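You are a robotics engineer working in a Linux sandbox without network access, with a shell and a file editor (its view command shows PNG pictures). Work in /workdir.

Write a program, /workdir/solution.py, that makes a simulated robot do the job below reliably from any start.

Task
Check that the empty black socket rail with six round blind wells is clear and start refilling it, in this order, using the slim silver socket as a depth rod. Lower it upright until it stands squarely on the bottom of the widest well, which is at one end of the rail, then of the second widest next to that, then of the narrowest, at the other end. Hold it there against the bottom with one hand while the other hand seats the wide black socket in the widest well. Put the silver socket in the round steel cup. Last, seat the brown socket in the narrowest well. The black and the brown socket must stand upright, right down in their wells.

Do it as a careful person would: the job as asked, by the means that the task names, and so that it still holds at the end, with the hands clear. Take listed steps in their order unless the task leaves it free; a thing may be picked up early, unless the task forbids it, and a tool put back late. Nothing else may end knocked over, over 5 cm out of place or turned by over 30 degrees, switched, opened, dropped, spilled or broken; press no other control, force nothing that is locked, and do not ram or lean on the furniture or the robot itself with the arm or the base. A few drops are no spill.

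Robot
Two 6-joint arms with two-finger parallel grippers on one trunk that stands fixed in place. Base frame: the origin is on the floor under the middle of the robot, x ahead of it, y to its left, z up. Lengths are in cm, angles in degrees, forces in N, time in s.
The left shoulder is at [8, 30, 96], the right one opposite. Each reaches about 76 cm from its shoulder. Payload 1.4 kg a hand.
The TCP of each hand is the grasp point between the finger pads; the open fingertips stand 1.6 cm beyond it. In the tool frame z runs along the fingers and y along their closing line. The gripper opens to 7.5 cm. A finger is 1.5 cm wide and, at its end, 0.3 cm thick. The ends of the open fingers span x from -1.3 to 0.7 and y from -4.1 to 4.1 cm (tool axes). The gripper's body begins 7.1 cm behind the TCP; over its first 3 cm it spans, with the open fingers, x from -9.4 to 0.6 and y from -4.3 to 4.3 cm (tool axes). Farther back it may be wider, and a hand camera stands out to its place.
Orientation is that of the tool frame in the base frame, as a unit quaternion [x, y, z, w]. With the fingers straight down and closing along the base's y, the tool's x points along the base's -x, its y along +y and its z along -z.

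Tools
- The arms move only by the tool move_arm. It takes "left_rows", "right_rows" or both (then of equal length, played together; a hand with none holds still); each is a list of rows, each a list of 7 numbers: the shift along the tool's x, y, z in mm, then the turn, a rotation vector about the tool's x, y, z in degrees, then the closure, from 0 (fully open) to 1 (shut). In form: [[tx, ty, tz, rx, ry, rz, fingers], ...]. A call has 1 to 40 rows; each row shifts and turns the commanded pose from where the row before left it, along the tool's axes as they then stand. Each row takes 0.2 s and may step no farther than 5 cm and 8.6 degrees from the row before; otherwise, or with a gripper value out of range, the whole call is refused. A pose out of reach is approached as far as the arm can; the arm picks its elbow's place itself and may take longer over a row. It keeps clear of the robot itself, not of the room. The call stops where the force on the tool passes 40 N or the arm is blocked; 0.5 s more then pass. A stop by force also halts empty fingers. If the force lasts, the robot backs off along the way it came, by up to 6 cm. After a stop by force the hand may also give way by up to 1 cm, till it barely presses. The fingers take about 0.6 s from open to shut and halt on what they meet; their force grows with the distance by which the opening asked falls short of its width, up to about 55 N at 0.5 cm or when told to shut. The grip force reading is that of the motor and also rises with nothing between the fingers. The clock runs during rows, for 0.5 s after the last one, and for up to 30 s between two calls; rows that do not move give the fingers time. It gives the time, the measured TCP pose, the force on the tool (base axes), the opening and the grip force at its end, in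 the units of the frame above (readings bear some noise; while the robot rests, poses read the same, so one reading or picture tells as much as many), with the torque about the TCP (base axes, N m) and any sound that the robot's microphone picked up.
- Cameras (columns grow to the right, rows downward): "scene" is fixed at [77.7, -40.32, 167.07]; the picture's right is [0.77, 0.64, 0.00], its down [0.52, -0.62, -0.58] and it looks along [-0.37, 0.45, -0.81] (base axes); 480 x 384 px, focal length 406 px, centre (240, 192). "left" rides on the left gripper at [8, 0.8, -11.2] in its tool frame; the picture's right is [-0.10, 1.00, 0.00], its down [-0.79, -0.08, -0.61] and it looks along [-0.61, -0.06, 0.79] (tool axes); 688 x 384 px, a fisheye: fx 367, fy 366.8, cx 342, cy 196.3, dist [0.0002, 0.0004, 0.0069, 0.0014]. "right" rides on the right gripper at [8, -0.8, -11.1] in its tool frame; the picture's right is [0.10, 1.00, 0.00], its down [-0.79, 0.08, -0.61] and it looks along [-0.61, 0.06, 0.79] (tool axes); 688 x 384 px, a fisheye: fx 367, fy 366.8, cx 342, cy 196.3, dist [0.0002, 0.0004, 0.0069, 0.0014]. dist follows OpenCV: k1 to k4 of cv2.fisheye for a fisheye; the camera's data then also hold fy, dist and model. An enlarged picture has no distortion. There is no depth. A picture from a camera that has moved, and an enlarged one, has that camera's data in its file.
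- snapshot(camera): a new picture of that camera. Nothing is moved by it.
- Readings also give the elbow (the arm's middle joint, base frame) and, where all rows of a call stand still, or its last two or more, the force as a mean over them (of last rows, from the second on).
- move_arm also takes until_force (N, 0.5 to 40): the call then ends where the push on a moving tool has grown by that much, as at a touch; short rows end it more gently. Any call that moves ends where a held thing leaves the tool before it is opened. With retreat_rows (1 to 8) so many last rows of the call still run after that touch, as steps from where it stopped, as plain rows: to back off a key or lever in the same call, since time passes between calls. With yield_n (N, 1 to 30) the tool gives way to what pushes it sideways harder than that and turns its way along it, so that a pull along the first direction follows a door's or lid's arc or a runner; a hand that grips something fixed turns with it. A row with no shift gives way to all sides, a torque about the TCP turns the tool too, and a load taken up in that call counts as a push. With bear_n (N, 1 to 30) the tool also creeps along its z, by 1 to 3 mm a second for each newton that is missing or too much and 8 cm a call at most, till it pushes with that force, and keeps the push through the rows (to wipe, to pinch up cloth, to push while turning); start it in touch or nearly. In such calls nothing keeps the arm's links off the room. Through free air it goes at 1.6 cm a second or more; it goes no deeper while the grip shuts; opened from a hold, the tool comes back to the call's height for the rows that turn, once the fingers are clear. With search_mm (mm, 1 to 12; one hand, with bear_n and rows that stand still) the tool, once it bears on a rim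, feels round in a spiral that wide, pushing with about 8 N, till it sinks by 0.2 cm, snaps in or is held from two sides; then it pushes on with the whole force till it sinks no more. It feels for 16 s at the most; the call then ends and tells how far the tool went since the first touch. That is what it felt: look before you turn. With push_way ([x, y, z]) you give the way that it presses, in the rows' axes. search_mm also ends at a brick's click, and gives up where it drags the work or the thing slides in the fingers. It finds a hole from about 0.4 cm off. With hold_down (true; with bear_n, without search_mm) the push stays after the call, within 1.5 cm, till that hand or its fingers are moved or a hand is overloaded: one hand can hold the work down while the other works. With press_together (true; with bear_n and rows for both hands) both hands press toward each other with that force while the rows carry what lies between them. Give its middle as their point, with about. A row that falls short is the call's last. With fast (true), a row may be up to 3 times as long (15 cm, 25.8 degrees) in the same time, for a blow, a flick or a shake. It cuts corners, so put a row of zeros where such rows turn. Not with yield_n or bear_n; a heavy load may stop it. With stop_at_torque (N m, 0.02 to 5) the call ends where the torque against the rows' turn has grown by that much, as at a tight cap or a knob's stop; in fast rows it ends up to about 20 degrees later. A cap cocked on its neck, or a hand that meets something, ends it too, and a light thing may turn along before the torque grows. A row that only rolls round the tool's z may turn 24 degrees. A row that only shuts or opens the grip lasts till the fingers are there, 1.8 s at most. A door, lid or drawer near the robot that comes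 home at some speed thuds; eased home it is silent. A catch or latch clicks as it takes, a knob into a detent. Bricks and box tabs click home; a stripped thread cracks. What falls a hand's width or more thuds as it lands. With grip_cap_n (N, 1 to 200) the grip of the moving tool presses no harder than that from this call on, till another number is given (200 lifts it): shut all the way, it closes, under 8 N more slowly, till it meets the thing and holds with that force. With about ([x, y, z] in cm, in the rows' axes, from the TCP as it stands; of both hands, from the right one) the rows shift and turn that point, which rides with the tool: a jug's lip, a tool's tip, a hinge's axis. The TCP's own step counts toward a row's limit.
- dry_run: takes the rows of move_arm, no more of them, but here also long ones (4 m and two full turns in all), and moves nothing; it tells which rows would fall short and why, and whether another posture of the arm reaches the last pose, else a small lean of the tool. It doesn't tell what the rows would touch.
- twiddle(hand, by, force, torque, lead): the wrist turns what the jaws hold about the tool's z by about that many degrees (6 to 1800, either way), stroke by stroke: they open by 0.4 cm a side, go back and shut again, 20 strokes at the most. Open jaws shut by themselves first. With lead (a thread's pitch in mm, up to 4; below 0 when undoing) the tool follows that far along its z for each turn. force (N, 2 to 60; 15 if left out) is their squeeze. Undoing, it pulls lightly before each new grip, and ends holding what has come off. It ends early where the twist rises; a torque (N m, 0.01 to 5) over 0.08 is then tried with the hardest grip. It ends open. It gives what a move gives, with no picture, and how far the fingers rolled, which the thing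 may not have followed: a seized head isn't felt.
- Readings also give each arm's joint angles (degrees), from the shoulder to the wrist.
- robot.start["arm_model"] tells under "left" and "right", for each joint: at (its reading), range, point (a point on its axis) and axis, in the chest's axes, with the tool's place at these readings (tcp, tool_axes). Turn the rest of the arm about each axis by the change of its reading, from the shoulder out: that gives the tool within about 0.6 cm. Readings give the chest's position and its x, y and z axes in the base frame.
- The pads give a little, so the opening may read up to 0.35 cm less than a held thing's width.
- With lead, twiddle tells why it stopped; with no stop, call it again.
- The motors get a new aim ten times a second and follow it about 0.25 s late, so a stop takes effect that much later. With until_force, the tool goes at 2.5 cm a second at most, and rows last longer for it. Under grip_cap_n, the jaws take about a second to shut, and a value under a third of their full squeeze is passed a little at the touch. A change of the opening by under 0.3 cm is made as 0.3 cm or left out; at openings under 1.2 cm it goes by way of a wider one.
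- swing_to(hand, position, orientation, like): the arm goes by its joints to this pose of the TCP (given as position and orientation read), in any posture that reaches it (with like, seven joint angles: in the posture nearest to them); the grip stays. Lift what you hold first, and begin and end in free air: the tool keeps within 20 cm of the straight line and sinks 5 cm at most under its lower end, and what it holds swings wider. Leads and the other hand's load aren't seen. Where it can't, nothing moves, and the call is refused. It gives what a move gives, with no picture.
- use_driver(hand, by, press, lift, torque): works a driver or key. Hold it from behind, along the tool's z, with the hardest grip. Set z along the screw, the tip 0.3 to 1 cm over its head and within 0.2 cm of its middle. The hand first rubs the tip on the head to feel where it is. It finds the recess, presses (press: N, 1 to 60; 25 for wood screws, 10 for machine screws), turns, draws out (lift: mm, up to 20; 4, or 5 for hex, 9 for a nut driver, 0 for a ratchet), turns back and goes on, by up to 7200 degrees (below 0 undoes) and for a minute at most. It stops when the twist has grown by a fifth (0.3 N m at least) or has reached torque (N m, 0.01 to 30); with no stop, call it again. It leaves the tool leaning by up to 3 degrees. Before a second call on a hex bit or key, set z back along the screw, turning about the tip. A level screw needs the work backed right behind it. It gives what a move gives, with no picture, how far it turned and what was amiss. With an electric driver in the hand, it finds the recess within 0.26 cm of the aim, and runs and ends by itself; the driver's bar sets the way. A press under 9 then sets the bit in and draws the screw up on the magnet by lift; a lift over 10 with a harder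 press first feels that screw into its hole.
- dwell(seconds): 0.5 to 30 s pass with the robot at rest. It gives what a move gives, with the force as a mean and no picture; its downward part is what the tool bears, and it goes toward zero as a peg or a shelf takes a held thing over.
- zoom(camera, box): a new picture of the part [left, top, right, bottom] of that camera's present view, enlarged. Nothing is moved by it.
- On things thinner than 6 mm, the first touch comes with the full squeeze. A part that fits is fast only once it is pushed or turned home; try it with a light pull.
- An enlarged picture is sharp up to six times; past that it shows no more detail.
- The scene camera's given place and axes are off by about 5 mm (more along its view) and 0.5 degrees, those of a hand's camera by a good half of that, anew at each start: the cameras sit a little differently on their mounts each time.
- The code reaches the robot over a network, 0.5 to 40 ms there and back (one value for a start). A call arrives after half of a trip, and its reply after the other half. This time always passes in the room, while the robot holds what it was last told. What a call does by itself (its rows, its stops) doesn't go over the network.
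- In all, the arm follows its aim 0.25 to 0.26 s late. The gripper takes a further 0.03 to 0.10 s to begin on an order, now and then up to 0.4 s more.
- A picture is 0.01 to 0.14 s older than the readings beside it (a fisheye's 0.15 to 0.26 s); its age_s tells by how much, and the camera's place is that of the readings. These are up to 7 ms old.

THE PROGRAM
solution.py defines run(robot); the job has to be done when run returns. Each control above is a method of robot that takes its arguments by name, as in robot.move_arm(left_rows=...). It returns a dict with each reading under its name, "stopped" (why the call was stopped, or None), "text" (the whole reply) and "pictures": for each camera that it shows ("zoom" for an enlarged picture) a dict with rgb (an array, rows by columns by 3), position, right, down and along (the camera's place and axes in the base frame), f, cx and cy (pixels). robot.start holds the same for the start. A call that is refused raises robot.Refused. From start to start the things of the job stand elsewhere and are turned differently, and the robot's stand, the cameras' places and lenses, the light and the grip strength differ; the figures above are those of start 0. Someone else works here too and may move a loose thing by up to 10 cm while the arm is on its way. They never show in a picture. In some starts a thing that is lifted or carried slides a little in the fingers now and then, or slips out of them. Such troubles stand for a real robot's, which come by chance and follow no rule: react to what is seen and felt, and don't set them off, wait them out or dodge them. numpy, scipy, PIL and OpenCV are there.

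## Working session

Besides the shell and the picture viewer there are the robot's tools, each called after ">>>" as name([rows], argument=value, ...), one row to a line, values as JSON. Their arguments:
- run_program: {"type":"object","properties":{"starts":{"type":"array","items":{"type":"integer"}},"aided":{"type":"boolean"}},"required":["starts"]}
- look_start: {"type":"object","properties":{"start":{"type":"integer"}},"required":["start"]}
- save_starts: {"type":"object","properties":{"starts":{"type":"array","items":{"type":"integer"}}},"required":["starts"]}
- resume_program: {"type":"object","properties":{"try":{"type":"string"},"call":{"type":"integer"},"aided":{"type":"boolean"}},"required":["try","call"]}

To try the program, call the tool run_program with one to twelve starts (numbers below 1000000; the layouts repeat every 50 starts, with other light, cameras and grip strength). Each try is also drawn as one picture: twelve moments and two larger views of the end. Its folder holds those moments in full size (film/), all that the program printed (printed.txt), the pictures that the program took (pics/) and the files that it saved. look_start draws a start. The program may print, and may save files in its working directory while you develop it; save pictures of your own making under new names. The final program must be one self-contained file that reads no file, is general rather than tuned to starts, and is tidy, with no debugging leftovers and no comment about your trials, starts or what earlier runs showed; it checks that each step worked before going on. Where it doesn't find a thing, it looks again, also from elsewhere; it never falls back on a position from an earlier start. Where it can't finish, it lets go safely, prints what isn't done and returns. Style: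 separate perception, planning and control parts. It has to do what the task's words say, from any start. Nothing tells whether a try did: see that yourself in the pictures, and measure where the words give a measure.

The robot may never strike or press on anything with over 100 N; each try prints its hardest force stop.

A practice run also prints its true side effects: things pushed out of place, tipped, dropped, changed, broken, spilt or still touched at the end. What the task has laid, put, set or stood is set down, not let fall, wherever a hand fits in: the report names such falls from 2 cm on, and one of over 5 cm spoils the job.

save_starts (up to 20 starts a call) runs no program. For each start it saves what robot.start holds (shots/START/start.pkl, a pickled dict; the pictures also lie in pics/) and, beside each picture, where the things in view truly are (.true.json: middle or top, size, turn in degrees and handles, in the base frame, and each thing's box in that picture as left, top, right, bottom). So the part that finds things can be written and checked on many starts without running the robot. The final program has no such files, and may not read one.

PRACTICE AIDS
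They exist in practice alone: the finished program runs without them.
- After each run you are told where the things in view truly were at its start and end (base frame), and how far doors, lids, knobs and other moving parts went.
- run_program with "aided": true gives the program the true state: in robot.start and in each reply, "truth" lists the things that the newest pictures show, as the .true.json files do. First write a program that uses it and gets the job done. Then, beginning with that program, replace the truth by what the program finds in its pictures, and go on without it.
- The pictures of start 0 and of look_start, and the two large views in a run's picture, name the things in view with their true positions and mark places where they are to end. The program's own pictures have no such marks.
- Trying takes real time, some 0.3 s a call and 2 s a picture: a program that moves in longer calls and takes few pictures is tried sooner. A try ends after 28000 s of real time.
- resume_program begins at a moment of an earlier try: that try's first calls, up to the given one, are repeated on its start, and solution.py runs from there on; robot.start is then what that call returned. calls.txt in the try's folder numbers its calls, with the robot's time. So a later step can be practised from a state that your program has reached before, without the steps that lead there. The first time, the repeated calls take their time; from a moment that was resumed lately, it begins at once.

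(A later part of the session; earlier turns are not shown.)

```bash
cd /workdir && cat src/00_head.py src/10_geometry.py src/20_shapes.py src/30_view.py
```

```text
"""Sound three wells of the socket rail with the silver socket, then seat two sockets.

The arms are soft and their readings are a centimetre or two off, so all fine work is done
by eye. Each thing has a model of its edges, which is fitted to enlarged pictures. The scene
camera finds the things; a hand's camera then tells where that hand, and the socket in it,
truly are in relation to them. Touch is felt as a hand that stops following its command.

Lengths are in cm, in the base frame unless another is named.
"""
from collections import namedtuple
from contextlib import suppress
from itertools import product

import cv2
import numpy as np
from scipy.ndimage import gaussian_filter1d
from scipy.spatial.transform import Rotation

BENCH = 86.0                              # height of the bench top
WORK_AREA = ((28, 88), (-46, 42))         # the part of it that is searched, in x and y


class Mishap(Exception):
    """A step did not work out; it may be tried again, once the `lost` things have been found."""

    def __init__(self, text, *lost):
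        super().__init__(text)
        self.lost = list(lost)


# ======================================================================
# Geometry
# ======================================================================

UP = np.array([0.0, 0.0, 1.0])
LEVEL = np.array([1.0, 1.0, 0.0])


def unit(v):
    return np.asarray(v, float) / (np.linalg.norm(v) + 1e-12)


def turn(v):
    """Rotation matrix of a rotation vector (radians)."""
    return cv2.Rodrigues(np.asarray(v, float))[0]


def yaw(degrees):
    return turn(np.radians(degrees) * UP)


def turn_vector(R):
    return Rotation.from_matrix(R).as_rotvec()


def turn_onto(a, b):
    """The least rotation that takes direction a to direction b."""
    axis = np.cross(unit(a), unit(b))
    return turn(unit(axis) * np.arctan2(np.linalg.norm(axis), unit(a) @ unit(b)))


def degrees_between(a, b):
    return np.degrees(np.arccos(np.clip(unit(a) @ unit(b), -1, 1)))


class Pose:
    """A rigid placement; `a @ b` composes poses or carries points."""

    def __init__(self, p=(0, 0, 0), R=np.eye(3)):
        self.p, self.R = np.array(p, float), np.array(R, float)

    def __matmul__(self, other):
        if isinstance(other, Pose):
            return Pose(self.R @ other.p + self.p, self.R @ other.R)
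        return np.asarray(other, float) @ self.R.T + self.p

    @property
    def axis(self):
        return self.R[:, 2]

    @property
    def lean(self):
        return degrees_between(self.axis, UP)

    def inverse(self):
        return Pose(-self.R.T @ self.p, self.R.T)

    def shifted(self, by):
        return Pose(self.p + by, self.R)

    def turned(self, R, about):
        return Pose(about + R @ (self.p - about), R @ self.R)

    def towards(self, other, share):
        swing = turn_vector(other.R @ self.R.T)
        return Pose(self.p + share * (other.p - self.p), turn(share * swing) @ self.R)

    def gap(self, other):
        """Distance (cm) and angle (degrees) to another pose."""
        return (np.linalg.norm(other.p - self.p),
                np.degrees(np.linalg.norm(turn_vector(other.R @ self.R.T))))


def spread(shift, angle, axes=np.eye(3)):
    """Covariance of a pose from standard deviations (cm, degrees) along `axes`."""
    deviation = np.r_[np.broadcast_to(shift, 3), np.radians(np.broadcast_to(angle, 3))]
    frame = np.kron(np.eye(2), axes)
    return frame @ np.diag(deviation ** 2) @ frame.T


def circle(radius, height, count=16):
    angle = np.linspace(0, 2 * np.pi, count, endpoint=False)
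    return np.c_[radius * np.cos(angle), radius * np.sin(angle), np.full(count, height)]


def grid(*axes):
    return np.array(list(product(*axes)), float)


# ======================================================================
# Perception: what the things look like
# ======================================================================
# A shape's frame lies in the middle of its foot, z up. edges(eye) samples the edges seen
# from `eye`, one row each: place, direction, outward side, sign and weight. Sign 1 means
# that the outward side is the brighter one, 0 that it may be either.

class Shape:
    grain = 0.1          # finest detail that a search for it uses
    yaws = (0,)          # turns about the vertical that a search tries
    repeats = ()         # shifts after which it looks much the same


def straight(a, b, outward, count, sign, weight):
    a, b = np.asarray(a, float), np.asarray(b, float)
    share = (np.arange(count)[:, None] + 0.5) / count
    return np.hstack([a + share * (b - a),
                      np.tile(np.r_[unit(b - a), outward, sign, weight], (count, 1))])


def curved(centre, radius, bearing, half_angle, outward, count, sign, weight):
    """Samples of a level arc; `outward` None is away from its centre."""
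    angle = bearing + half_angle * (2 * np.arange(count) + 1 - count) / count
    radial = np.c_[np.cos(angle), np.sin(angle), 0 * angle]
    outward = radial if outward is None else np.tile(outward, (count, 1))
    return np.hstack([centre + radius * radial, np.cross(UP, radial), outward,
                      np.tile([sign, weight], (count, 1))])


def flanks(eye, radius, low, high, count, sign, weight):
    """The two straight outlines of an upright cylinder."""
    bearing = np.arctan2(eye[1], eye[0])
    half = np.arccos(min(1.0, radius / np.hypot(*eye[:2])))
    sides = [np.array([np.cos(a), np.sin(a), 0]) for a in (bearing - half, bearing + half)]
    return np.vstack([straight(radius * s + low * UP, radius * s + high * UP, s, count, sign, weight)
                      for s in sides])


class Socket(Shape):
    """A socket: a dark bore in its top, a band round its middle and a groove near its foot."""

    def __init__(self, name, radius, height, bore, groove, dark, bite):
        self.name, self.radius, self.height = name, radius, height
        self.bore, self.groove, self.sign = bore, groove, int(dark)
        self.bite = bite     # how far the fingers reach down from its top
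        self.tops = circle(radius, height)
        self.corners = np.vstack([self.tops, circle(radius, 0)])

    def edges(self, eye):
        near = np.arctan2(eye[1], eye[0])
        far = near + np.pi
        r, h = self.radius, self.height

        def arc(height, radius, bearing, outward, sign, weight):
            return curved(height * UP, radius, bearing, 1.25, outward, 16, sign, weight)

        rows = [flanks(eye, r, 0.1, h - 0.15, 28, self.sign, 1),
                arc(0.0, r - 0.015, near if eye[2] > 0 else far, -UP, self.sign, 1),
                arc(h - 0.02, r - 0.06, far if eye[2] > h else near, UP, self.sign, 1),
                arc(h - 0.09, r, near, UP, 0, 0.6),
                arc(h / 2 + 0.05, r, near, UP, 0, 0.5),
                arc(h / 2 - 0.09, r, near, UP, 0, 0.5),
                arc(self.groove + 0.04, r, near, UP, 1, 0.5),
                arc(self.groove - 0.04, r, near, -UP, 1, 0.5)]
        if eye[2] - h > 0.2 * np.hypot(*eye[:2]):
            rows.append(curved((h - 0.08) * UP, self.bore, near, np.pi, None, 24, 1,
                               0.5 if self.sign else 1.5))
        return np.vstack(rows)


class Rail(Shape):
    """The rail; its x runs from the narrowest well to the widest."""

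    name = "socket rail"
    grain = 0.25
    yaws = range(0, 360, 6)
    repeats = ((-3.3, 0, 0), (3.3, 0, 0))
    FLOOR, RIM = 0.4, 2.23
    WELLS = ((8.008, 1.709), (4.365, 1.584), (0.917, 1.522),
             (-2.401, 1.459), (-5.527, 1.334), (-8.465, 1.275))     # place along it, radius
    corners = grid((-10.05, 10.05), (-2.05, 2.05), (0, RIM))
    tops = grid(np.linspace(-10, 10, 21), (-2, 0, 2), (RIM,))

    def bottom(self, well):
        return np.array([self.WELLS[well][0], 0, self.FLOOR])

    def edges(self, eye):
        signs = np.array([(1, 1, 1), (-1, 1, 1), (-1, -1, 1), (1, -1, 1)])
        faces = np.array([(0, 1, 0), (-1, 0, 0), (0, -1, 0), (1, 0, 0)])
        top, foot = signs * (10.044, 2.032, 2.111), signs * (9.935, 1.977, -0.05)
        facing = np.sum(faces * (eye - top), 1) > 0
        rows = [curved(np.array([along, 0, self.RIM]), radius, 0, np.pi, None, 32, 1, 0.7)
                for along, radius in self.WELLS]
        for k, face in enumerate(faces):
            ends, long = [k, (k + 1) % 4], k % 2 == 0
            count = 60 if long else 12
            if facing[k]:
                rows.append(straight(*foot[ends], face - UP, count, 1, 0.6))
                rows.append(straight(*top[ends], face, count, 0, 0.5))
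            else:
                rows.append(straight(*top[ends], face + UP, count, 1, 1 if long else 0.2))
            if facing[k] != facing[k - 1]:
                rows.append(straight(top[k] - 1.6 * UP, top[k], face + faces[k - 1], 10, 1, 1.5))
        return np.vstack(rows)


class Cup(Shape):
    name = "steel cup"
    grain = 0.2
    FLOOR, RIM = 0.25, 5.0
    tops = circle(4.92, RIM, 60)
    corners = np.vstack([circle(5, 0), circle(5, RIM)])

    def edges(self, eye):
        near = np.arctan2(eye[1], eye[0])
        return np.vstack([curved(4.91 * UP, 4.99, near + np.pi, 1.45, None, 50, 1, 1),
                          curved(4.96 * UP, 4.844, near, 1.5, None, 50, 1, 1),
                          curved(0.03 * UP, 4.79, near, 1.1, -UP, 40, 0, 0.5),
                          flanks(eye, 4.96, 0.4, 4.7, 16, 0, 0.7)])


class Fingers(Shape):
    """The gripper, in the tool frame; edges() are those of the fully open fingers."""

    OPEN = 7.5
    corners = grid((-3, 0.6), (-4.4, 4.4), (-1.5, 1.6))

    def edges(self, eye):
        rows = []
        for side in (-1, 1):
            inner, flip = np.array([0, side * self.OPEN / 2, 0]), np.array([1, side, 1])
            for a, b, outward, count, weight in (
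                    ((0.6, 0.3, 1.35), (0.6, 0.63, -0.5), (0, 1, 0), 20, 1),
                    ((-0.93, 0.03, 1.35), (-3.02, 0.03, -1.5), (0, -1, 0), 20, 1),
                    ((0.6, 0.08, 1.54), (0.6, 0.18, 1.54), (1, 0, 1), 3, 2)):
                rows.append(straight(inner + flip * a, inner + flip * b, flip * outward, count, 1, weight))
        return np.vstack(rows)

    @staticmethod
    def parts(width):
        """Corners of the convex parts that a hand's camera sees."""
        tip = [(0.6, 0, 1.6), (0.6, 0.27, 1.6), (-0.8, 0, 1.6),
               (0.6, 0, -0.8), (0.6, 0.7, -0.8), (-2.5, 0, -0.8)]
        root = tip[3:] + [(0.6, 0, -7), (0.6, 2.6, -4.5), (0.6, 2.6, -7), (-6.5, 0, -7)]
        fingers = [(np.array(part) + (0, width / 2, 0)) * (1, side, 1)
                   for part in (tip, root) for side in (-1, 1)]
        return fingers + [grid((-9.4, 0.6), (-4.5, 4.5), (-7.1, -10))]


SILVER = Socket("silver socket", 0.77, 5.0, 0.414, 0.95, dark=False, bite=2.1)
BLACK = Socket("black socket", 1.593, 3.0, 1.107, 0.5, dark=True, bite=1.9)
BROWN = Socket("brown socket", 1.15, 4.0, 0.726, 0.76, dark=True, bite=1.9)
RAIL, CUP, FINGERS = Rail(), Cup(), Fingers()
WIDEST, SECOND, NARROWEST = 0, 1, 5


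# ======================================================================
# Perception: fitting shapes to pictures
# ======================================================================

Contour = namedtuple("Contour", "points pixels normals sign weight share")
Belief = namedtuple("Belief", "pose cov pivot")     # cov: of a shift, and a turn about pivot
Match = namedtuple("Match", "pose cov score share merit")

EVIDENCE = 150.0      # as how many independent edge points a whole outline counts
CONVINCING = 0.42     # least score at which a fit is believed


class View:
    """An undistorted picture, the place of its camera and what blocks its sight."""

    def __init__(self, picture, pose):
        self.pose, self.f, self.rgb = pose, picture["f"], picture["rgb"]
        self.centre = np.array([picture["cx"], picture["cy"]]) - 0.5
        self.gray = self.rgb.mean(2, dtype=np.float32)
        self.size = np.array(self.gray.shape[::-1])
        self.blocked_beyond = np.full(self.gray.shape, np.inf, np.float32)
        self.pyramid = {}

    def project(self, points):
        local = self.pose.inverse() @ points
        depth = np.maximum(local[..., 2], 0.1)
        return self.centre + self.f * local[..., :2] / depth[..., None], depth

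    def pixels_per_cm(self, point):
        return self.f / self.project(point)[1]

    def sees(self, points):
        pixels, depth = self.project(points)
        seen = (pixels > 4).all(1) & (pixels < self.size - 5).all(1) & (depth > 1)
        column, row = pixels[seen].round().astype(int).T
        seen[seen] = depth[seen] < self.blocked_beyond[row, column]
        return seen

    def onto_bench(self, pose):
        """The pose slid along the line of sight until it stands on the bench."""
        sight = pose.p - self.pose.p
        return pose.shifted(sight * (BENCH - pose.p[2]) / sight[2])

    def block(self, corners, depth=None):
        """Mark the hull of `corners` as hiding all that lies beyond `depth`."""
        pixels, depths = self.project(corners)
        if depths.min() < 1:
            return
        hull = cv2.convexHull(np.clip(pixels, -9000, 9000).round().astype(np.int32))
        mask = cv2.fillConvexPoly(np.zeros(self.gray.shape, np.uint8), hull, 1)
        cv2.polylines(mask, [hull], True, 1, int(4 + 0.1 * self.f / depths.mean()))
        depth = depths.mean() if depth is None else depth
        self.blocked_beyond[mask > 0] = np.minimum(self.blocked_beyond[mask > 0], depth)

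    def contour(self, shape, pose, floor=None):
        """A shape's edge samples in the picture; with `floor`, only those seen above it."""
        rows = shape.edges(pose.inverse() @ self.pose.p)
        points = pose @ rows[:, :3]
        pixels = self.project(points)[0]
        along, outward = (self.project(points + 0.01 * rows[:, k:k + 3] @ pose.R.T)[0] - pixels
                          for k in (3, 6))
        normals = along[:, ::-1] * [-1, 1] / (np.linalg.norm(along, axis=1)[:, None] + 1e-12)
        normals[np.sum(normals * outward, 1) < 0] *= -1
        keep = np.ones(len(rows), bool) if floor is None else self.sees(points) & (points[:, 2] > floor)
        weight = rows[keep, 10] / rows[:, 10].sum()
        return Contour(points[keep], pixels[keep], normals[keep], rows[keep, 9], weight, weight.sum())

    def slopes(self, step):
        """Edge directions, with and without sign, in a copy `step` times smaller."""
        if step not in self.pyramid:
            small = cv2.resize(np.log(self.gray + 20), None, fx=1 / step, fy=1 / step,
                               interpolation=cv2.INTER_AREA)
            small = cv2.GaussianBlur(small, (0, 0), 0.9)
            x, y = cv2.Sobel(small, -1, 1, 0) / 8, cv2.Sobel(small, -1, 0, 1) / 8
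            x, y = np.array([x, y]) / (np.hypot(x, y) + 0.015)
            free = cv2.resize(np.float32(self.blocked_beyond > 0), small.shape[::-1])
            self.pyramid[step] = np.dstack([x, y, x * x - y * y, 2 * x * y]) * free[..., None]
        return self.pyramid[step]

    def edges_near(self, contour, reach):
        """Offsets along each sample's normal, and strengths, of its four best edges."""
        steps = np.arange(-reach - 4, reach + 5)
        sideways = contour.normals[:, ::-1] * [1, -1]
        across = contour.pixels[:, None] + contour.normals[:, None] * steps[:, None]
        strip = np.mean([cv2.remap(self.gray, np.float32(across + k * sideways[:, None]), None,
                                   cv2.INTER_LINEAR, borderMode=cv2.BORDER_REPLICATE)
                         for k in range(-3, 4)], 0)
        level = gaussian_filter1d(strip, 1.0, axis=1)[:, 4:-4]
        slope = gaussian_filter1d(strip, 1.0, axis=1, order=1)
        slope = np.where(contour.sign[:, None] == 0, abs(slope), slope)
        before, here, after = slope[:, 3:-5], slope[:, 4:-4], slope[:, 5:-3]
        peak = (here > before) & (here >= after) & (here > 0)
        bend = np.minimum(before - 2 * here + after, -1e-6)
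        offsets = steps[4:-4] + peak * 0.5 * (before - after) / bend
        contrast = peak * here / (0.7 + 0.012 * level)
        best = np.argsort(-contrast, axis=1)[:, :4]
        contrast = np.take_along_axis(contrast, best, 1)
        strength = contrast ** 2 / (1 + contrast ** 2) * (0.7 + 0.15 * np.log1p(contrast))
        return np.take_along_axis(offsets, best, 1), strength

    def sensitivity(self, contour, pivot):
        """Pixels along each normal per unit of shift, and of turn about `pivot`."""
        depth = self.project(contour.points)[1]
        radial = np.sum(contour.normals * (contour.pixels - self.centre), 1)
        per_shift = np.c_[self.f * contour.normals, -radial] / depth[:, None] @ self.pose.R.T
        return np.hstack([per_shift, np.cross(contour.points - pivot, per_shift)])


def slide(view, shape, pose, radius):
    """Slide a shape's outline over the picture; returns the best response and pose near by."""
    scale = view.pixels_per_cm(pose.p)
    step = 2 ** max(0, round(2 * np.log2(shape.grain * scale)) / 2)
    field, contour = view.slopes(step), view.contour(shape, pose)
    cells = np.round((contour.pixels + 0.5) / step - 0.5).astype(int)
    first, size, room = cells.min(0), np.ptp(cells, axis=0) + 1, int(radius * scale / step) + 1
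    if size.max() > 600:
        return 0.0, pose
    x, y = contour.normals.T
    plain = 1 - 0.7 * contour.sign
    stencil = np.zeros((size[1], size[0], 4), np.float32)
    np.add.at(stencil, tuple((cells - first).T[::-1]), contour.weight[:, None] * np.c_[
        x * contour.sign, y * contour.sign, (x * x - y * y) * plain, 2 * x * y * plain])
    patch = cv2.warpAffine(field, np.c_[np.eye(2), room - first], tuple(map(int, size + 2 * room)),
                           flags=cv2.INTER_NEAREST)
    _, response, _, spot = cv2.minMaxLoc(cv2.matchTemplate(patch, stencil, cv2.TM_CCORR))
    return response, pose.shifted(view.pose.R[:, :2] @ (np.array(spot) - room) * step / scale)


def refine(view, shape, belief, pose, floor=-np.inf, trials=32):
    """Draw a shape's edges from `pose` onto those of the picture, within what `belief` allows."""
    prior = np.linalg.inv(belief.cov)
    random = np.random.default_rng(0)
    scale = view.pixels_per_cm(pose.p)
    noise = 0.6 + 0.008 * scale
    for reach in (int(4 + 3 * shape.grain * scale), int(4 + 0.1 * scale), int(3 + 0.03 * scale)):
        contour = view.contour(shape, pose, floor)
        if contour.share < 0.12:
            return Match(pose, belief.cov, 0.0, 0.0, -np.inf)
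        pivot = pose @ (belief.pose.inverse() @ belief.pivot)
        strayed = np.r_[pivot - belief.pivot, turn_vector(pose.R @ belief.pose.R.T)]
        offsets, strengths = view.edges_near(contour, reach)
        J = view.sensitivity(contour, pivot)
        scatter = np.linalg.inv((J.T * contour.weight) @ J / (reach / 2.5) ** 2 + prior)
        steps = random.standard_normal((trials, 6)) @ np.linalg.cholesky(scatter).T
        steps[0] = 0
        for width in np.geomspace(max(noise, reach / 4), noise, 7):
            closeness = 1 / (1 + ((offsets - (steps @ J.T)[..., None]) / width) ** 2)
            pick = (strengths * closeness).argmax(2)[..., None]
            trust = np.take_along_axis(strengths * closeness ** 2, pick, 2)[..., 0]
            trust *= EVIDENCE * contour.weight / width ** 2
            aims = np.take_along_axis(offsets[None], pick, 2)[..., 0]
            information = (J.T * trust[:, None]) @ J + prior
            steps = np.linalg.solve(information, ((trust * aims) @ J - prior @ strayed)[..., None])[..., 0]
        misses = offsets - (steps @ J.T)[..., None]
        support = (strengths / (1 + (misses / noise) ** 2)).max(2) @ contour.weight
        merit = support - np.sum((steps + strayed) @ prior * (steps + strayed), 1) / EVIDENCE
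        best = merit.argmax()
        pose = pose.turned(turn(steps[best, 3:]), pivot).shifted(steps[best, :3])
    return Match(pose, np.linalg.inv(information[best]), support[best] / contour.share,
                 contour.share, merit[best])


def locate(view, shape, belief, radius, floor=-np.inf):
    """The best fit of a shape within about `radius` of where it is believed to be."""
    samples = np.random.default_rng(0).standard_normal((16, 6)) @ np.linalg.cholesky(belief.cov).T
    sight = unit(belief.pose.p - view.pose.p)
    starts = []
    for sample in samples:
        guess = belief.pose.turned(turn(sample[3:]), belief.pose.p).shifted(sight * (sample[:3] @ sight))
        starts.append(slide(view, shape, guess, radius))
    starts = [belief.pose] + [pose for _, pose in sorted(starts, key=lambda start: -start[0])[:4]]
    match = max((refine(view, shape, belief, pose, floor) for pose in starts), key=lambda m: m.merit)
    for pose in [match.pose.shifted(match.pose.R @ shift) for shift in shape.repeats]:
        rival = refine(view, shape, belief._replace(pose=pose), pose, floor)
        if rival.score > match.score + 0.06 and rival.share > 0.25:
            match = rival
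    return match


def find(view, shape, doubt):
    """Search the work area for a shape; `doubt` is the covariance of the camera's own pose."""
    height = view.pose.p[2] - BENCH
    spacing = (5 + 30 * shape.grain) * np.clip(height / 70, 0.4, 1)
    spots = grid(*(np.arange(low + spacing / 2, high, spacing) for low, high in WORK_AREA), (BENCH,))
    pixels = view.project(spots)[0] / view.size
    spots = spots[(abs(pixels - 0.5) < 0.6).all(1)]
    hints = sorted((slide(view, shape, Pose(spot, yaw(angle)), 0.7 * spacing)
                    for spot in spots for angle in shape.yaws), key=lambda hint: -hint[0])
    matches = []
    for _, pose in hints[:8]:
        pose = view.onto_bench(pose)
        loose = doubt + spread((1, 1, 0.1), (0.1, 0.1, 3))
        matches.append(locate(view, shape, Belief(pose, loose, pose.p), 1.0))
    best = max(matches, key=lambda match: match.merit, default=None)
    if best is None or best.score < CONVINCING + 0.1 or best.share < 0.5:
        return None
    place = view.onto_bench(best.pose) if height > 50 else best.pose    # near by, size tells distance
    return Pose(place.p * LEVEL + BENCH * UP, turn_onto(place.axis, UP) @ place.R)


def clutter(view):
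    """Tops of whatever may stand where the picture does not show bare bench."""
    spots = grid(*(np.arange(low - 6, high, 1.0) for low, high in WORK_AREA), (BENCH,))
    spots = spots[view.sees(spots)]
    column, row = view.project(spots)[0].round().astype(int).T
    colour = cv2.blur(view.rgb, (5, 5))[row, column] + 1.0
    warmth, light = np.log(colour[:, 0] / colour[:, 2]), colour.sum(1)
    lit = light > np.median(light)
    odd = (abs(warmth - np.median(warmth[lit])) > 0.2) | (light < 0.3 * np.median(light[lit]))
    return spots[odd] + 3.5 * UP
```

```bash
cd /workdir && cat src/40_camera.py src/50_plan.py src/60_arm.py
```

```text
# ======================================================================
# Perception: taking pictures
# ======================================================================

SCENE_DOUBT = spread(0.8, 0.6)      # how well the scene camera's pose is known
HAND_DOUBT = spread(1.8, 3.0)       # and that of a hand's camera, before it has seen anything


def camera_pose(picture):
    axes = np.column_stack([picture["right"], picture["down"], picture["along"]])
    return Pose(picture["position"], Rotation.from_matrix(axes).as_matrix())


def scene_view(robot, tiles=4):
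    """The scene camera's picture of the work area, put together from enlarged parts."""
    whole = robot.start["pictures"]["scene"]
    pose, (height, width) = camera_pose(whole), whole["rgb"].shape[:2]
    spots = grid(*(np.arange(low, high, 2.0) for low, high in WORK_AREA), (BENCH, BENCH + 5))
    size = np.array([width, height]) // tiles
    needed = {tuple(cell) for cell in (View(whole, pose).project(spots)[0] // size).astype(int)}
    rgb = cv2.resize(whole["rgb"], None, fx=tiles, fy=tiles)
    for column, row in sorted(needed & set(product(range(tiles), repeat=2))):
        box = np.r_[size * (column, row), size * (column + 1, row + 1)].tolist()
        part = robot.zoom(camera="scene", box=box)["pictures"]["zoom"]["rgb"]
        rgb[row * height:(row + 1) * height, column * width:(column + 1) * width] = part
    return View({"rgb": rgb, **{key: tiles * whole[key] for key in ("f", "cx", "cy")}}, pose)


class HandCamera:
    """The fisheye camera on a hand; `mount` is its pose in the tool frame."""

    def __init__(self, robot, side, tool):
        self.robot, self.side = robot, side
        self.lens = robot.start["pictures"][side]
        self.mount = tool.inverse() @ camera_pose(self.lens)
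        self.checked = False

    def view(self, tool, points, margin):
        """An enlarged picture that takes in `points` and `margin` cm round them."""
        pose = tool @ self.mount
        local = pose.inverse() @ points
        across = np.linalg.norm(local[:, :2], axis=1)[:, None] + 1e-9
        pixels = self.lens["f"] * local[:, :2] / across * np.arctan2(across, local[:, 2:])
        pixels += (self.lens["cx"], self.lens["cy"])
        room = self.lens["f"] * margin / np.linalg.norm(local, axis=1).min()
        size = np.array(self.lens["rgb"].shape[1::-1])
        low = np.clip(pixels.min(0) - room, (100, 0), size - (160, 60))
        high = np.clip(pixels.max(0) + room, low + 60, size - (100, 0))
        reply = self.robot.zoom(camera=self.side, box=np.r_[low, high].astype(int).tolist())
        return View(reply["pictures"]["zoom"], pose)

    def check_mount(self):
        """Correct the mount by where the fully open fingers appear."""
        view = self.view(Pose(), FINGERS.corners, 0.6)
        match = locate(view, FINGERS, Belief(Pose(), spread(0.3, 0.3), np.zeros(3)), 0.8)
        if match.score > 0.6:
            self.mount, self.checked = match.pose.inverse() @ self.mount, True


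# ======================================================================
# Planning
# ======================================================================

PINCH = np.array([0.1, 0.0, 1.2])       # where a socket's axis crosses the pads (tool frame)
FINGERTIP = np.array([0.6, 0.0, 1.6])   # the lowest corner of a tilted hand
PLAY = 2.4                              # how much wider than a socket the fingers open
ABOVE_ALL = 7.0                         # height over the bench that clears all things of the job

Berth = namedtuple("Berth", "foot lean drop cost")   # a place to bring a socket to


class World:
    """Where the things stand. A socket in a hand has no place."""

    def __init__(self):
        self.places = {}
        self.seated = {}                  # socket: its well
        self.clutter = np.empty((0, 3))   # tops of unknown things

    def put(self, shape, pose):
        self.places[shape] = pose
        for socket, well in list(self.seated.items()):
            self.seat(socket, well)

    def seat(self, socket, well):
        self.seated[socket] = well
        self.places[socket] = Pose(self.bottom(well))

    def take(self, socket):
        self.seated.pop(socket, None)
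        return self.places.pop(socket)

    def bottom(self, well):
        return self.places[RAIL] @ RAIL.bottom(well)

    def wells_round(self, socket):
        """The wells close to a socket's place that are wide enough for it, nearest first."""
        if socket not in self.places:
            return []
        gaps = {well: np.linalg.norm(self.bottom(well) - self.places[socket].p)
                for well, (_, radius) in enumerate(RAIL.WELLS) if radius > socket.radius}
        return sorted((well for well in gaps if gaps[well] < 2.8), key=gaps.get)

    def tops(self, without):
        return np.vstack([np.empty((0, 3))] + [pose @ shape.tops for shape, pose in self.places.items()
                                               if shape not in without])


class Reach:
    """How far an arm reaches, worked out from the places of its joints."""

    def __init__(self, start, side):
        model = start["arm_model"][side]
        chest = Pose(start["chest position"], np.transpose(start["chest axes"]))
        base, shoulder, _, elbow, knuckle, _, roll = np.array(model["point"])
        tool = Pose(model["tcp"], np.transpose(model["tool_axes"]))
        wrist = roll + tool.axis * ((model["point"][5] - roll) @ tool.axis)
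        self.base = chest @ (base * LEVEL + shoulder * UP)
        self.offset = np.linalg.norm((shoulder - base) * LEVEL)
        self.upper, self.fore, self.link = np.linalg.norm(
            [elbow - shoulder, knuckle - elbow, wrist - knuckle], axis=1)
        self.wrist = tool.inverse() @ wrist
        self.most_bend = (degrees_between(knuckle - elbow, tool.axis)
                          + model["range"][4][1] - model["at"][4])

    def outward(self, point):
        return unit((point - self.base) * LEVEL)

    def bearing(self, point):
        return np.degrees(np.arctan2(*self.outward(point)[1::-1]))

    def slack(self, pose):
        """About how many cm are to spare at this pose: in the arm's length, in the wrist's bend."""
        wrist = pose @ self.wrist
        plane = np.array([self.outward(wrist), UP])
        along = unit(plane @ pose.axis)
        out, up = plane @ (wrist - self.base) - self.link * along - (self.offset, 0)
        span = np.hypot(out, up)
        cosine = (self.fore ** 2 + span ** 2 - self.upper ** 2) / (2 * self.fore * span)
        bend = np.arctan2(up, out) - np.arccos(np.clip(cosine, -1, 1)) - np.arctan2(*along[::-1])
        return self.upper + self.fore - span, (self.most_bend - 5 - np.degrees(bend)) / 4

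    def pull_in(self, pose, spare):
        """The shift towards the shoulder that leaves the arm `spare` cm of its length."""
        return -max(0, spare - self.slack(pose)[0]) * self.outward(pose.p)


def tool_axes(heading, tilt):
    """Fingers tilted from straight down towards `heading`, closing along a level line."""
    return yaw(heading) @ turn([0, -np.radians(tilt), 0]) @ np.diag([-1.0, 1.0, -1.0])


def standoff(pose, height):
    """The pose raised by `height`; beyond the first few cm it also draws back."""
    return pose.shifted(height * UP + 0.6 * max(0, height - 3.5) * unit(pose.R[:, 0] * LEVEL))


# Balls (x, y, z and radius, in the tool frame) that fill out a hand
CAMERA_BALLS = grid((5, 8.4), (-0.8, 0.8), (-11.8,), (1.9,))
BODY_BALLS = np.vstack([grid((-2.4, -6.5), (-2, 2), (-9.8,), (3.2,)),
                        grid((-4.4,), (0,), (-15, -21, -27), (5,)), CAMERA_BALLS])


def hand_balls(width):
    z = np.linspace(1.0, -6.0, 11)
    radius = np.interp(z, (-6, 1), (2.4, 0.6))
    return np.vstack([np.c_[0.6 - radius, side * (width / 2 + 0.25 * radius), z, radius]
                      for side in (-1, 1)] + [BODY_BALLS])


def clearance(pose, balls, tops):
    """Least gap between the balls and upright columns that end at `tops`."""
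    gaps = (pose @ balls[:, :3])[:, None] - tops
    gaps[..., 2] = np.maximum(gaps[..., 2], 0)
    return np.min(np.linalg.norm(gaps, axis=2) - balls[:, 3:], initial=np.inf)


class Planner:
    """Chooses poses for one hand that it can reach and that keep it clear of things."""

    SLANTS = (0, -12, 12, -25, 25, -40, 40)      # headings tried, from straight outward

    def __init__(self, reach, world, error, other_hand):
        self.reach, self.world = reach, world
        self.to_reading = error.inverse()
        centres, radii = other_hand @ BODY_BALLS[:, :3], BODY_BALLS[:, 3]
        self.busy = np.vstack([centre + circle(radius, radius, 6) for centre, radius in zip(centres, radii)])

    def obstacles(self, without):
        return np.vstack([self.world.tops(without), self.busy])

    def cost(self, pose, width, tops):
        slack = min(self.reach.slack(pose.shifted(3 * UP) @ self.to_reading))
        if slack < 0.2:
            return np.inf
        lowest = np.min((pose @ BODY_BALLS[:, :3])[:, 2] - BODY_BALLS[:, 3])
        gap = min(clearance(pose, hand_balls(width), tops), lowest - BENCH - 0.5)
        if gap < 0:
            return np.inf
        unsure = clearance(pose, CAMERA_BALLS, self.world.clutter)
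        return (0.3 * max(0, 3.2 - slack) ** 2 + 1.5 * max(0, 1.3 - gap) ** 2
                + 0.4 * np.clip(1 - unsure, 0, 2) ** 2)

    def holding(self, grip, berth, slant):
        """The tool pose that holds a socket, gripped at `grip`, in a berth."""
        R = tool_axes(self.reach.bearing(berth.foot) + slant, 30)
        lean = np.radians(berth.lean)
        axis = np.cos(lean) * UP - np.sin(lean) * self.reach.outward(berth.foot)
        R = turn_onto(R @ grip.axis, axis) @ R
        return Pose(berth.foot - R @ grip.p, R)

    def delivery(self, socket, grip, berths):
        """Cost, berth and slant of the best way to bring a gripped socket to one of `berths`."""
        tops = self.obstacles(without=(socket, RAIL))
        best = (np.inf, None, 0)
        for berth, slant in product(berths, self.SLANTS):
            cost = berth.cost + 0.01 * abs(slant)
            if cost < best[0]:
                cost += self.cost(self.holding(grip, berth, slant), 2 * socket.radius + 1, tops)
                best = min(best, (cost, berth, slant), key=lambda option: option[0])
        return best

    def toll(self, socket, grip, errands):
        """Cost of bringing a gripped socket to one berth of each list in `errands`."""
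        return sum(self.delivery(socket, grip, berths)[0] for berths in errands)

    def grasp(self, socket, place, errands):
        """Cost and tool pose of the best grasp of a standing socket that also serves `errands`."""
        tops = self.obstacles(without=(socket,))
        best = (np.inf, None)
        for shallow, tilt in product((0, 0.5, 1), range(15, 64, 3)):
            options = []
            for slant in self.SLANTS:
                R = tool_axes(self.reach.bearing(place.p) + slant, tilt)
                height = socket.height - socket.bite + shallow + (R @ (PINCH - FINGERTIP))[2]
                pose = Pose(place.p + height * UP - R @ PINCH, R)
                cost = self.cost(pose, 2 * socket.radius + PLAY, tops)
                options.append((cost + 0.01 * abs(slant) + 0.03 * abs(tilt - 24) + 8 * shallow ** 3, pose))
            cost, pose = min(options, key=lambda option: option[0])
            if cost < best[0]:
                cost += self.toll(socket, pose.inverse() @ place, errands)
                best = min(best, (cost, pose), key=lambda option: option[0])
        return best

    def headway(self, socket, grip, pose):
        """The height over the bench at which a socket's foot can be carried past this pose."""
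        balls = np.vstack([np.r_[grip @ (socket.radius * UP), socket.radius], hand_balls(2 * socket.radius)])
        centres, foot, tops = pose @ balls[:, :3], pose @ grip.p, self.world.tops(without=(socket,))
        near = np.linalg.norm((centres[:, None] - tops) * LEVEL, axis=2) < balls[:, 3:] + 1.8
        known = (tops[:, 2] - (centres[:, 2:] - balls[:, 3:] - foot[2]))[near]
        unknown = self.world.clutter[np.linalg.norm((self.world.clutter - foot) * LEVEL, axis=1) < 1.2, 2]
        return min(ABOVE_ALL, np.max(np.r_[known, unknown] - BENCH, initial=0.9) + 2.1)

    def ramp(self, socket, grip, start, goal):
        """The least heights of the foot at the two ends of a straight way from `start` to `goal`."""
        shares = np.linspace(0, 1, 20)
        needs = np.array([self.headway(socket, grip, start.towards(goal, share)) for share in shares])
        last = max(needs[10:].max(), (goal @ grip.p)[2] - BENCH)
        return np.max((needs - shares * last)[:10] / (1 - shares[:10])), last

    def lookout(self, spot, slant):
        """A pose from which the camera has the bench round `spot` in view, if there is room for it."""
        heading = self.reach.bearing(spot) + slant
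        pose = Pose(spot * LEVEL + yaw(heading) @ (-10, 0, BENCH + 15), tool_axes(heading, 22))
        pose = pose.shifted(self.reach.pull_in(pose, 4))
        return pose if self.cost(pose, FINGERS.OPEN, self.busy) < 2 else None

    def in_well(self, well):
        return [Berth(self.world.bottom(well), 0, 0, 0)]

    def on_bench(self, socket, near):
        """Free spots on the bench round `near`."""
        def gap(spot, tops):
            return np.linalg.norm((tops - spot) * LEVEL, axis=1).min(initial=99)

        tops, steps = self.world.tops(without=(socket,)), np.arange(-9, 10, 3)
        berths = [Berth(spot, 0, 0, 0.1 * np.linalg.norm(spot - near) + max(0, 3 - gap(spot, self.world.clutter))
                        + 0.3 * max(0, 6 - gap(spot, tops)))
                  for spot in near + grid(steps, steps, (0,)) if gap(spot, tops) > socket.radius + 1.5]
        return sorted(berths, key=lambda berth: berth.cost)

    def in_cup(self):
        """Upright on the cup's floor if that can be reached, else nearer, leaning or higher."""
        middle = self.world.places[CUP].p + CUP.FLOOR * UP
        berths = [Berth(middle - near * self.reach.outward(middle) + drop * UP, lean, drop,
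                        0.15 * near + 0.06 * lean + (drop > 0) + drop ** 2)
                  for near, lean, drop in product((0, 1, 2, 2.8), (0, 10, 20, 30), (0, 0.7, 1.4, 2.2, 3))]
        return sorted(berths, key=lambda berth: berth.cost)


# ======================================================================
# Control: moving an arm
# ======================================================================

class Arm:
    """Steers one arm by its readings, corrected by what its camera has seen."""

    STEP = 0.35        # by how much the command sinks at a time when feeling for a touch
    SPLAY, NOD = 0.55, 1.2        # cm outward and degrees upward that a hand gives, per cm pressed
    UNSEEN = spread(1.3, 3.0)     # how far the readings may be off

    def __init__(self, robot, side):
        self.robot, self.side = robot, side
        self.reach = Reach(robot.start, side)
        self.read(robot.start)
        self.axes = self.reading.R       # the commanded orientation, along which rows count
        self.closure = 0.0
        self.tip = PINCH                 # the point that is steered (tool frame)
        self.load = np.zeros(6)          # shift and turn of the command since the hand touched
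        self.error, self.cov = Pose(), self.UNSEEN

    def read(self, reply):
        self.reading = Pose(reply[self.side + "_position"],
                            Rotation.from_quat(reply[self.side + "_orientation"]).as_matrix())
        self.width = reply[self.side + "_grip_width"]

    @property
    def pose(self):
        return self.reading @ self.error

    def may_be_at(self, pose):
        distance, angle = self.reading.gap(pose)
        return distance < 3.5 and angle < 11

    def correct(self, pose, cov):
        self.error, self.cov = self.reading.inverse() @ pose, cov

    def mistrust(self):
        self.error, self.cov = Pose().towards(self.error, 0.6), self.UNSEEN

    def play(self, rows):
        before = self.reading
        reply = self.robot.move_arm(**{self.side + "_rows": rows})
        self.read(reply)
        distance, angle = before.gap(self.reading)
        self.cov = self.cov + spread(min(1.2, 0.04 + 0.04 * distance + 0.02 * angle),
                                     min(2.5, 0.15 + 0.07 * distance + 0.05 * angle))
        if reply["stopped"] or Pose(R=self.axes).gap(Pose(R=self.reading.R))[1] > 8:
            self.axes = self.reading.R
        if reply["stopped"]:
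            self.load = np.zeros(6)
            raise Mishap(f"the {self.side} arm stopped: {reply['stopped']}")

    def push(self, shift, swing=np.zeros(3)):
        """Shift the command's tip, and turn the command about it."""
        start = Pose(R=self.axes)
        end = start.turned(turn(swing), start @ self.tip).shifted(shift)
        distance, angle = start.gap(end)
        stride = 1.2 if self.closure == 1 else 2.0      # gently with something in hand
        count = int(min(38, max(distance, angle / 2) / stride + 1))
        poses = [start.towards(end, np.sin(a) ** 2) for a in np.linspace(0, np.pi / 2, count + 1)]
        steps = [a.inverse() @ b for a, b in zip(poses, poses[1:])] + [Pose()] * 2
        self.axes = end.R
        self.play([np.r_[10 * step.p, np.degrees(turn_vector(step.R)), self.closure].tolist()
                   for step in steps])

    def miss(self, goal):
        """Shift of the tip and turn that are still wanting to reach `goal`."""
        aim = goal @ self.error.inverse()
        return aim @ self.tip - self.reading @ self.tip, turn_vector(aim.R @ self.reading.R.T)

    def settle(self, goal, across=0.4, height=0.5, degrees=2.5, tries=5):
        """Go to `goal` and keep correcting until the hand is that near; tells whether it is."""
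        self.ease()
        goal = goal.shifted(self.reach.pull_in(goal @ self.error.inverse(), 0))
        for attempt in range(tries + 1):
            shift, swing = self.miss(goal)
            distance, askew = np.linalg.norm(shift), np.degrees(np.linalg.norm(swing)) > degrees
            if np.hypot(*shift[:2]) < across and abs(shift[2]) < height and not askew:
                return True
            if attempt > 2 and distance > 2:
                raise Mishap(f"the {self.side} hand can't get where it should")
            if attempt < tries:
                far = distance > 1.2
                rise = 1 if far else 0.7 if abs(shift[2]) > height / 2 else 0
                self.push(shift * (LEVEL * (1 if far else 0.85) + UP * rise),
                          swing * (1 if far or askew else 0.3))
        return False

    def sink(self, goal, press, touch=0.0, lowest=-1.5):
        """Go down the plumb line of `goal` until the hand bears on something or is `lowest` above it.

        It bears once the command has gone `press` cm on without it; that must be more while
        the hand is well above the height `touch` at which it should. Returns its height over `goal`.
        """
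        outward = self.reach.outward(goal.p)
        brace = np.r_[-self.SPLAY * outward, np.radians(self.NOD) * np.cross(UP, outward)]
        shift, swing = self.miss(goal)
        while -shift[2] > lowest and -self.load[2] < press + 1.3 * (-shift[2] > touch + 0.45):
            step = np.r_[0.8 * shift * LEVEL - self.STEP * UP, 0.5 * swing]
            if self.load[2] and -shift[2] < 1.0:
                step = step * (0.4, 0.4, 1, 0.6, 0.6, 0.6) + self.STEP * brace
            self.push(step[:3], step[3:])
            before, (shift, swing) = shift[2], self.miss(goal)
            step[2] += max(0, shift[2] - before)
            self.load = self.load + step if step[2] < -0.55 * self.STEP else np.zeros(6)
        return -shift[2]

    def ease(self):
        """Take the push off what the hand bears on."""
        load, self.load = self.load, np.zeros(6)
        if load.any():
            self.push(-load[:3], -load[3:])

    def rise(self, height):
        self.settle(self.pose.shifted(height * UP))

    def open(self, width):
        self.closure = float(np.clip(1 - width / FINGERS.OPEN, 0, 1))
        self.play([[0, 0, 0, 0, 0, 0, self.closure]] * 4)

    def wait(self, seconds):
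        self.read(self.robot.dwell(seconds=seconds))
```

```bash
cd /workdir && cat src/70_hand.py
```

```text
# ======================================================================
# Control: what one hand can do
# ======================================================================

class Hand:
    """An arm with its camera, and the socket that it holds."""

    def __init__(self, robot, side, world):
        self.side, self.world = side, world
        self.arm = Arm(robot, side)
        self.camera = HandCamera(robot, side, self.arm.reading)
        self.partner = None              # the other hand
        self.held = self.grip = None     # the socket, and a Belief of it in the tool frame
        self.source = self.toll = None   # where it stood, and the planned cost of carrying it

    @property
    def planner(self):
        return Planner(self.arm.reach, self.world, self.arm.error, self.partner.arm.pose)

    # ----- looking -----

    def view(self, points, margin, subject):
        """A picture of `points`, with all that may hide `subject` marked."""
        tool = self.arm.pose
        view = self.camera.view(tool, points, margin)
        for part in FINGERS.parts(self.arm.width):
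            view.block(tool @ part, 0)
        if self.held and self.held is not subject:
            view.block(tool @ self.grip.pose @ self.held.corners, 0)
        for shape, place in self.world.places.items():
            if shape is not subject and isinstance(shape, Socket):
                view.block(place @ shape.corners)
        return view

    def sight(self, shape, focus=None):
        """Correct the hand's pose by where a thing appears that stands at a known place."""
        place = self.world.places[shape]
        points = place @ shape.corners
        if focus is not None:
            points = place @ shape.tops
            points = points[np.linalg.norm(points - focus, axis=1) < 9]
            points = np.vstack([points, points - 2 * UP])
        radius = min(5.0, 0.6 + 3 * np.sqrt(np.trace(self.arm.cov[:3, :3]) / 3))
        belief = Belief(place, self.arm.cov, self.arm.pose.p)
        floor = BENCH + RAIL.RIM if shape in self.world.seated else -np.inf
        match = locate(self.view(points, radius, shape), shape, belief, radius, floor)
        pose = place @ match.pose.inverse() @ self.arm.pose
        if match.score < CONVINCING or not self.arm.may_be_at(pose):
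            raise Mishap(f"the {shape.name} is not where it was", shape)
        self.arm.correct(pose, match.cov)

    def survey(self, spot, slant, subject):
        """Go and take a picture of the bench round `spot`; None if the hand has no room there."""
        pose = self.planner.lookout(spot, slant)
        if pose is None:
            return None
        self.travel(pose)
        self.arm.open(FINGERS.OPEN)
        return self.view(spot + circle(11, 1), 3, subject)

    def gripping(self):
        return bool(self.held) and abs(self.arm.width - 2 * self.held.radius + 0.12) < 0.35

    def feel_grip(self):
        if not self.gripping():
            raise Mishap(f"the {self.held.name} is not in the {self.side} hand")

    def check_grip(self, floor=-np.inf):
        """See how the socket sits in the fingers now."""
        self.feel_grip()
        tool, frame = self.arm.pose, np.kron(np.eye(2), self.arm.pose.R)
        expected = tool @ self.grip.pose
        view = self.view(expected @ self.held.corners, 1.2, self.held)
        crept, slid = (locate(view, self.held, Belief(
            expected, frame @ (self.grip.cov + more) @ frame.T, tool @ PINCH), radius, floor)
            for more, radius in ((spread(0.02, 0.3), 0.3), (spread((0.4, 0.05, 0.4), (1, 9, 1)), 1.5)))
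        match = slid if slid.merit > crept.merit + 0.04 else crept
        if match.score > 0.7 * CONVINCING:
            self.grip = Belief(tool.inverse() @ match.pose, frame.T @ match.cov @ frame, PINCH)
            self.arm.tip = self.grip.pose.p

    def stands_in(self, well):
        """Look whether the held socket is upright on the bottom of a well."""
        self.arm.wait(1.5)
        self.check_grip(BENCH + RAIL.RIM)
        self.sight(RAIL, self.world.bottom(well))
        place = self.arm.pose @ self.grip.pose
        off = place.p - self.world.bottom(well)
        return np.hypot(*off[:2]) < 1.2 and abs(off[2]) < 0.3 and place.lean < 3.5

    def look_into(self, well, socket):
        """Look for a socket in a well; tells whether it is there, and whether upright and right down."""
        seat = Pose(self.world.bottom(well))
        self.sight(RAIL, seat.p)
        view, play = self.view(seat @ socket.corners, 1.8, socket), RAIL.WELLS[well][1] - socket.radius
        down, askew = (
            locate(view, socket, Belief(pose, spread((play, play, 0.4), (lean, lean, 0.1)), pose.p),
                   1.0, BENCH + RAIL.RIM) for pose, lean in ((seat, 3), (seat.shifted(1.2 * UP), 7)))
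        match = askew if askew.score > down.score + 0.1 else down
        off, there = match.pose.p - seat.p, match.score > CONVINCING
        return there, there and np.hypot(*off[:2]) < play + 0.3 and abs(off[2]) < 0.22 and match.pose.lean < 4

    def look_in_rail(self, socket):
        """If a socket has left the hand above the rail, see whether it stands in a well there."""
        self.world.seated.pop(socket, None)
        for well in self.world.wells_round(socket):
            if self.look_into(well, socket)[0]:
                return self.world.seat(socket, well)

    # ----- moving -----

    def withdraw(self, height=ABOVE_ALL):
        """Go up until the fingers, or the foot of what they hold, are so high over the bench."""
        start = self.arm.pose
        wanting = BENCH + height - (start @ self.arm.tip)[2]
        if wanting > 0.4:
            for rise in (min(wanting, 3.5), wanting):
                self.arm.settle(standoff(start, rise), across=0.6, height=0.5, degrees=4)

    def travel(self, goal):
        """Go to `goal`, or to above it if things ask for that; a socket is carried low."""
        first = last = ABOVE_ALL
        if self.held:
            first, last = self.planner.ramp(self.held, self.grip.pose, self.arm.pose, goal)
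        self.withdraw(first)
        wanting = BENCH + last - (goal @ self.arm.tip)[2]
        self.arm.settle(goal.shifted(max(0, wanting) * UP), across=1.0, height=1.0, degrees=5)

    def park(self, swing=0):
        """Fold the arm back, turned `swing` degrees away from the other one."""
        base = self.arm.reach.base
        heading = swing * np.sign(base[1])
        self.travel(Pose(base * LEVEL + yaw(heading) @ (23, 0, BENCH + 17), tool_axes(heading, 25)))

    def get_ready(self):
        """Come up from the pose at the start, park, and check the camera against the open fingers."""
        self.arm.settle(Pose(self.arm.pose.p * LEVEL + (BENCH + 11) * UP, tool_axes(0, 20)), 1.0, 1.0, 5)
        self.park()
        self.camera.check_mount()

    def back_off(self):
        """Come up clear of things after a mishap, with or without the socket."""
        self.arm.wait(1.0)
        if self.held and not self.gripping():
            self.release()
        self.withdraw(self.planner.headway(self.held, self.grip.pose, self.arm.pose) if self.held else ABOVE_ALL)
        self.arm.mistrust()

    def give_up(self):
        """Stand down what the hand holds, in a free spot or else where it is, and get clear."""
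        with suppress(Mishap):
            self.back_off()
            if self.held:
                self.set_aside()
        with suppress(Mishap):
            if self.held:
                pose = self.arm.pose
                self.arm.sink(pose.shifted((BENCH - (pose @ self.arm.tip)[2]) * UP), 0.7)
                self.release()
            self.park()

    # ----- handling -----

    def choose_grasp(self, socket, errands):
        grasp = self.planner.grasp(socket, self.world.places[socket], errands)[1]
        if grasp is None:
            raise Mishap(f"the {self.side} hand has no way to take the {socket.name}")
        return grasp

    def take(self, socket, errands):
        """Take up a standing socket in a way that suits the berths in `errands`."""
        self.arm.cov = self.arm.cov + spread((1, 1, 0.3), 0.5)
        self.travel(standoff(self.choose_grasp(socket, errands), 9))
        if not self.camera.checked:
            self.arm.open(FINGERS.OPEN)
            self.camera.check_mount()
        self.sight(socket)
        grasp = self.choose_grasp(socket, errands)
        self.arm.open(2 * socket.radius + PLAY)
        for height in (5, 2.9):
            self.arm.settle(standoff(grasp, height), across=0.25)
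            self.sight(socket)
        for height in (0.8, 0, 0):
            self.arm.settle(standoff(grasp, height), across=0.12, height=0.25, degrees=1.5)
            self.sight(socket)
        if np.linalg.norm(self.arm.miss(grasp)[0]) > 0.6:
            raise Mishap(f"the {self.side} hand did not get round the {socket.name}")
        place = self.world.take(socket)
        self.held, self.source = socket, place.p * LEVEL + BENCH * UP
        self.toll = self.planner.toll(socket, grasp.inverse() @ place, errands)
        self.grip = Belief(self.arm.pose.inverse() @ place, spread(0.15, 2.5), PINCH)
        self.arm.open(0)
        self.grip = self.grip._replace(pose=self.arm.pose.inverse() @ place)
        self.arm.tip = self.grip.pose.p
        self.feel_grip()
        self.arm.rise(2.2)
        self.check_grip()

    def fingertip(self):
        """Height of the fingertips over the foot of the held socket."""
        return (self.grip.pose.inverse() @ FINGERTIP)[2]

    def fetch(self, socket, errands):
        """Get a socket in hand; stand it down and take it anew if it has slid too far."""
        for _ in range(3):
            if self.held:
                toll = self.planner.toll(socket, self.grip.pose, errands)
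                if socket.height - self.fingertip() > 1.0 and toll < 1.3 * self.toll + 0.7:
                    return
                self.set_aside()
            self.take(socket, errands)

    def approach(self, berths, landmark, rim):
        """Bring the held socket over the best of `berths`, to just above height `rim`."""
        _, berth, slant = self.planner.delivery(self.held, self.grip.pose, berths)
        if berth is None:
            raise Mishap(f"the {self.side} hand can't bring the {self.held.name} to its place")

        def goal(height):
            """The tool pose with the socket's foot at this height over the bench."""
            pose = self.planner.holding(self.grip.pose, berth, slant)
            return standoff(pose, BENCH + height - berth.foot[2])

        def look():
            self.check_grip()
            if landmark:
                self.sight(landmark, berth.foot if landmark is RAIL else None)

        if landmark or np.hypot(*self.arm.miss(goal(0))[0][:2]) > 1.5:
            self.arm.cov = self.arm.cov + spread((0.7, 0.7, 0.2), 0.5)
            self.travel(goal(rim + 2.2))
            look()
        self.arm.settle(goal(rim + 2.2), across=0.25)
        look()
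        return berth, goal

    def lower_into(self, well, press):
        """Lower the held socket into a well until it, or the fingers, bear on the rail."""
        socket = self.held
        berth, goal = self.approach(self.planner.in_well(well), RAIL, RAIL.RIM)
        room = RAIL.WELLS[well][1] - socket.radius
        outward = self.arm.reach.outward(berth.foot)
        depth = RAIL.RIM - RAIL.FLOOR
        for nudge in (0, 0, 0.15, -0.15, 0.3, -0.3):
            for _ in range(3):
                above = goal(RAIL.RIM + 0.9).shifted(nudge * outward)
                self.arm.settle(above, across=max(0.07, 0.35 * room), height=0.45, degrees=1.3)
                self.check_grip()
                self.sight(RAIL, berth.foot)
                shift, swing = self.arm.miss(goal(RAIL.RIM + 0.9).shifted(nudge * outward))
                if np.hypot(*shift[:2]) < max(0.12, 0.5 * room) and np.degrees(np.linalg.norm(swing)) < 2:
                    break
            if np.hypot(*shift[:2]) > room + 0.5:
                raise Mishap(f"the {self.side} hand can't bring the {socket.name} over the well")
            bottom = goal(RAIL.FLOOR).shifted(nudge * outward)
            if self.arm.sink(bottom, 1.0, depth, depth - 0.6) < depth - 0.6:
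                touch = max(0, depth - self.fingertip())
                if self.arm.sink(bottom, press, touch) > touch + 0.45:
                    raise Mishap(f"the {socket.name} sticks in the well")
                return self.feel_grip()
        raise Mishap(f"the {socket.name} does not go into the well")

    def release(self):
        """Let go of the socket where it stands."""
        self.arm.ease()
        self.world.put(self.held, Pose(self.arm.pose @ self.arm.tip * LEVEL + BENCH * UP))
        socket, self.held, self.arm.tip = self.held, None, PINCH
        self.arm.open(2 * socket.radius + 1.2)

    def sound(self, well, press):
        """Stand the silver socket on the bottom of a well and stay there, pressing on it."""
        self.lower_into(well, press)
        if not self.stands_in(well):
            raise Mishap("the silver socket does not stand squarely on the bottom of the well")

    def seat(self, well):
        """Put the held socket down in a well."""
        socket = self.held
        self.lower_into(well, 0.5)
        self.release()
        self.world.seat(socket, well)
        self.arm.rise(3.5)
        if not self.look_into(well, socket)[1]:
            raise Mishap(f"the {socket.name} does not stand right down in its well")

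    def stand(self, berths):
        """Stand the held socket on the bench."""
        socket = self.held
        goal = self.approach(berths, None, 0)[1]
        if self.arm.sink(goal(0), 0.7, 0.3, -2.5) > 1.2:
            raise Mishap(f"something is in the way of the {socket.name}")
        self.feel_grip()
        self.release()
        self.arm.rise(3)
        self.sight(socket)

    def set_aside(self):
        self.stand(self.planner.on_bench(self.held, self.source))

    def put_in_cup(self):
        berth, goal = self.approach(self.planner.in_cup(), CUP, CUP.RIM)
        self.arm.settle(goal(CUP.RIM + 0.5), across=0.2)
        self.sight(CUP)
        self.arm.settle(goal(berth.foot[2] - BENCH + 1.5), across=0.2)
        self.arm.sink(goal(berth.foot[2] - BENCH), 0.7, 0.2, 0.1 if berth.drop else -1.5)
        self.feel_grip()
        off = self.arm.pose @ self.arm.tip - berth.foot
        if np.hypot(*off[:2]) > 1.2 or off[2] > 1.2:
            raise Mishap("the silver socket does not get down into the cup")
        self.release()
```

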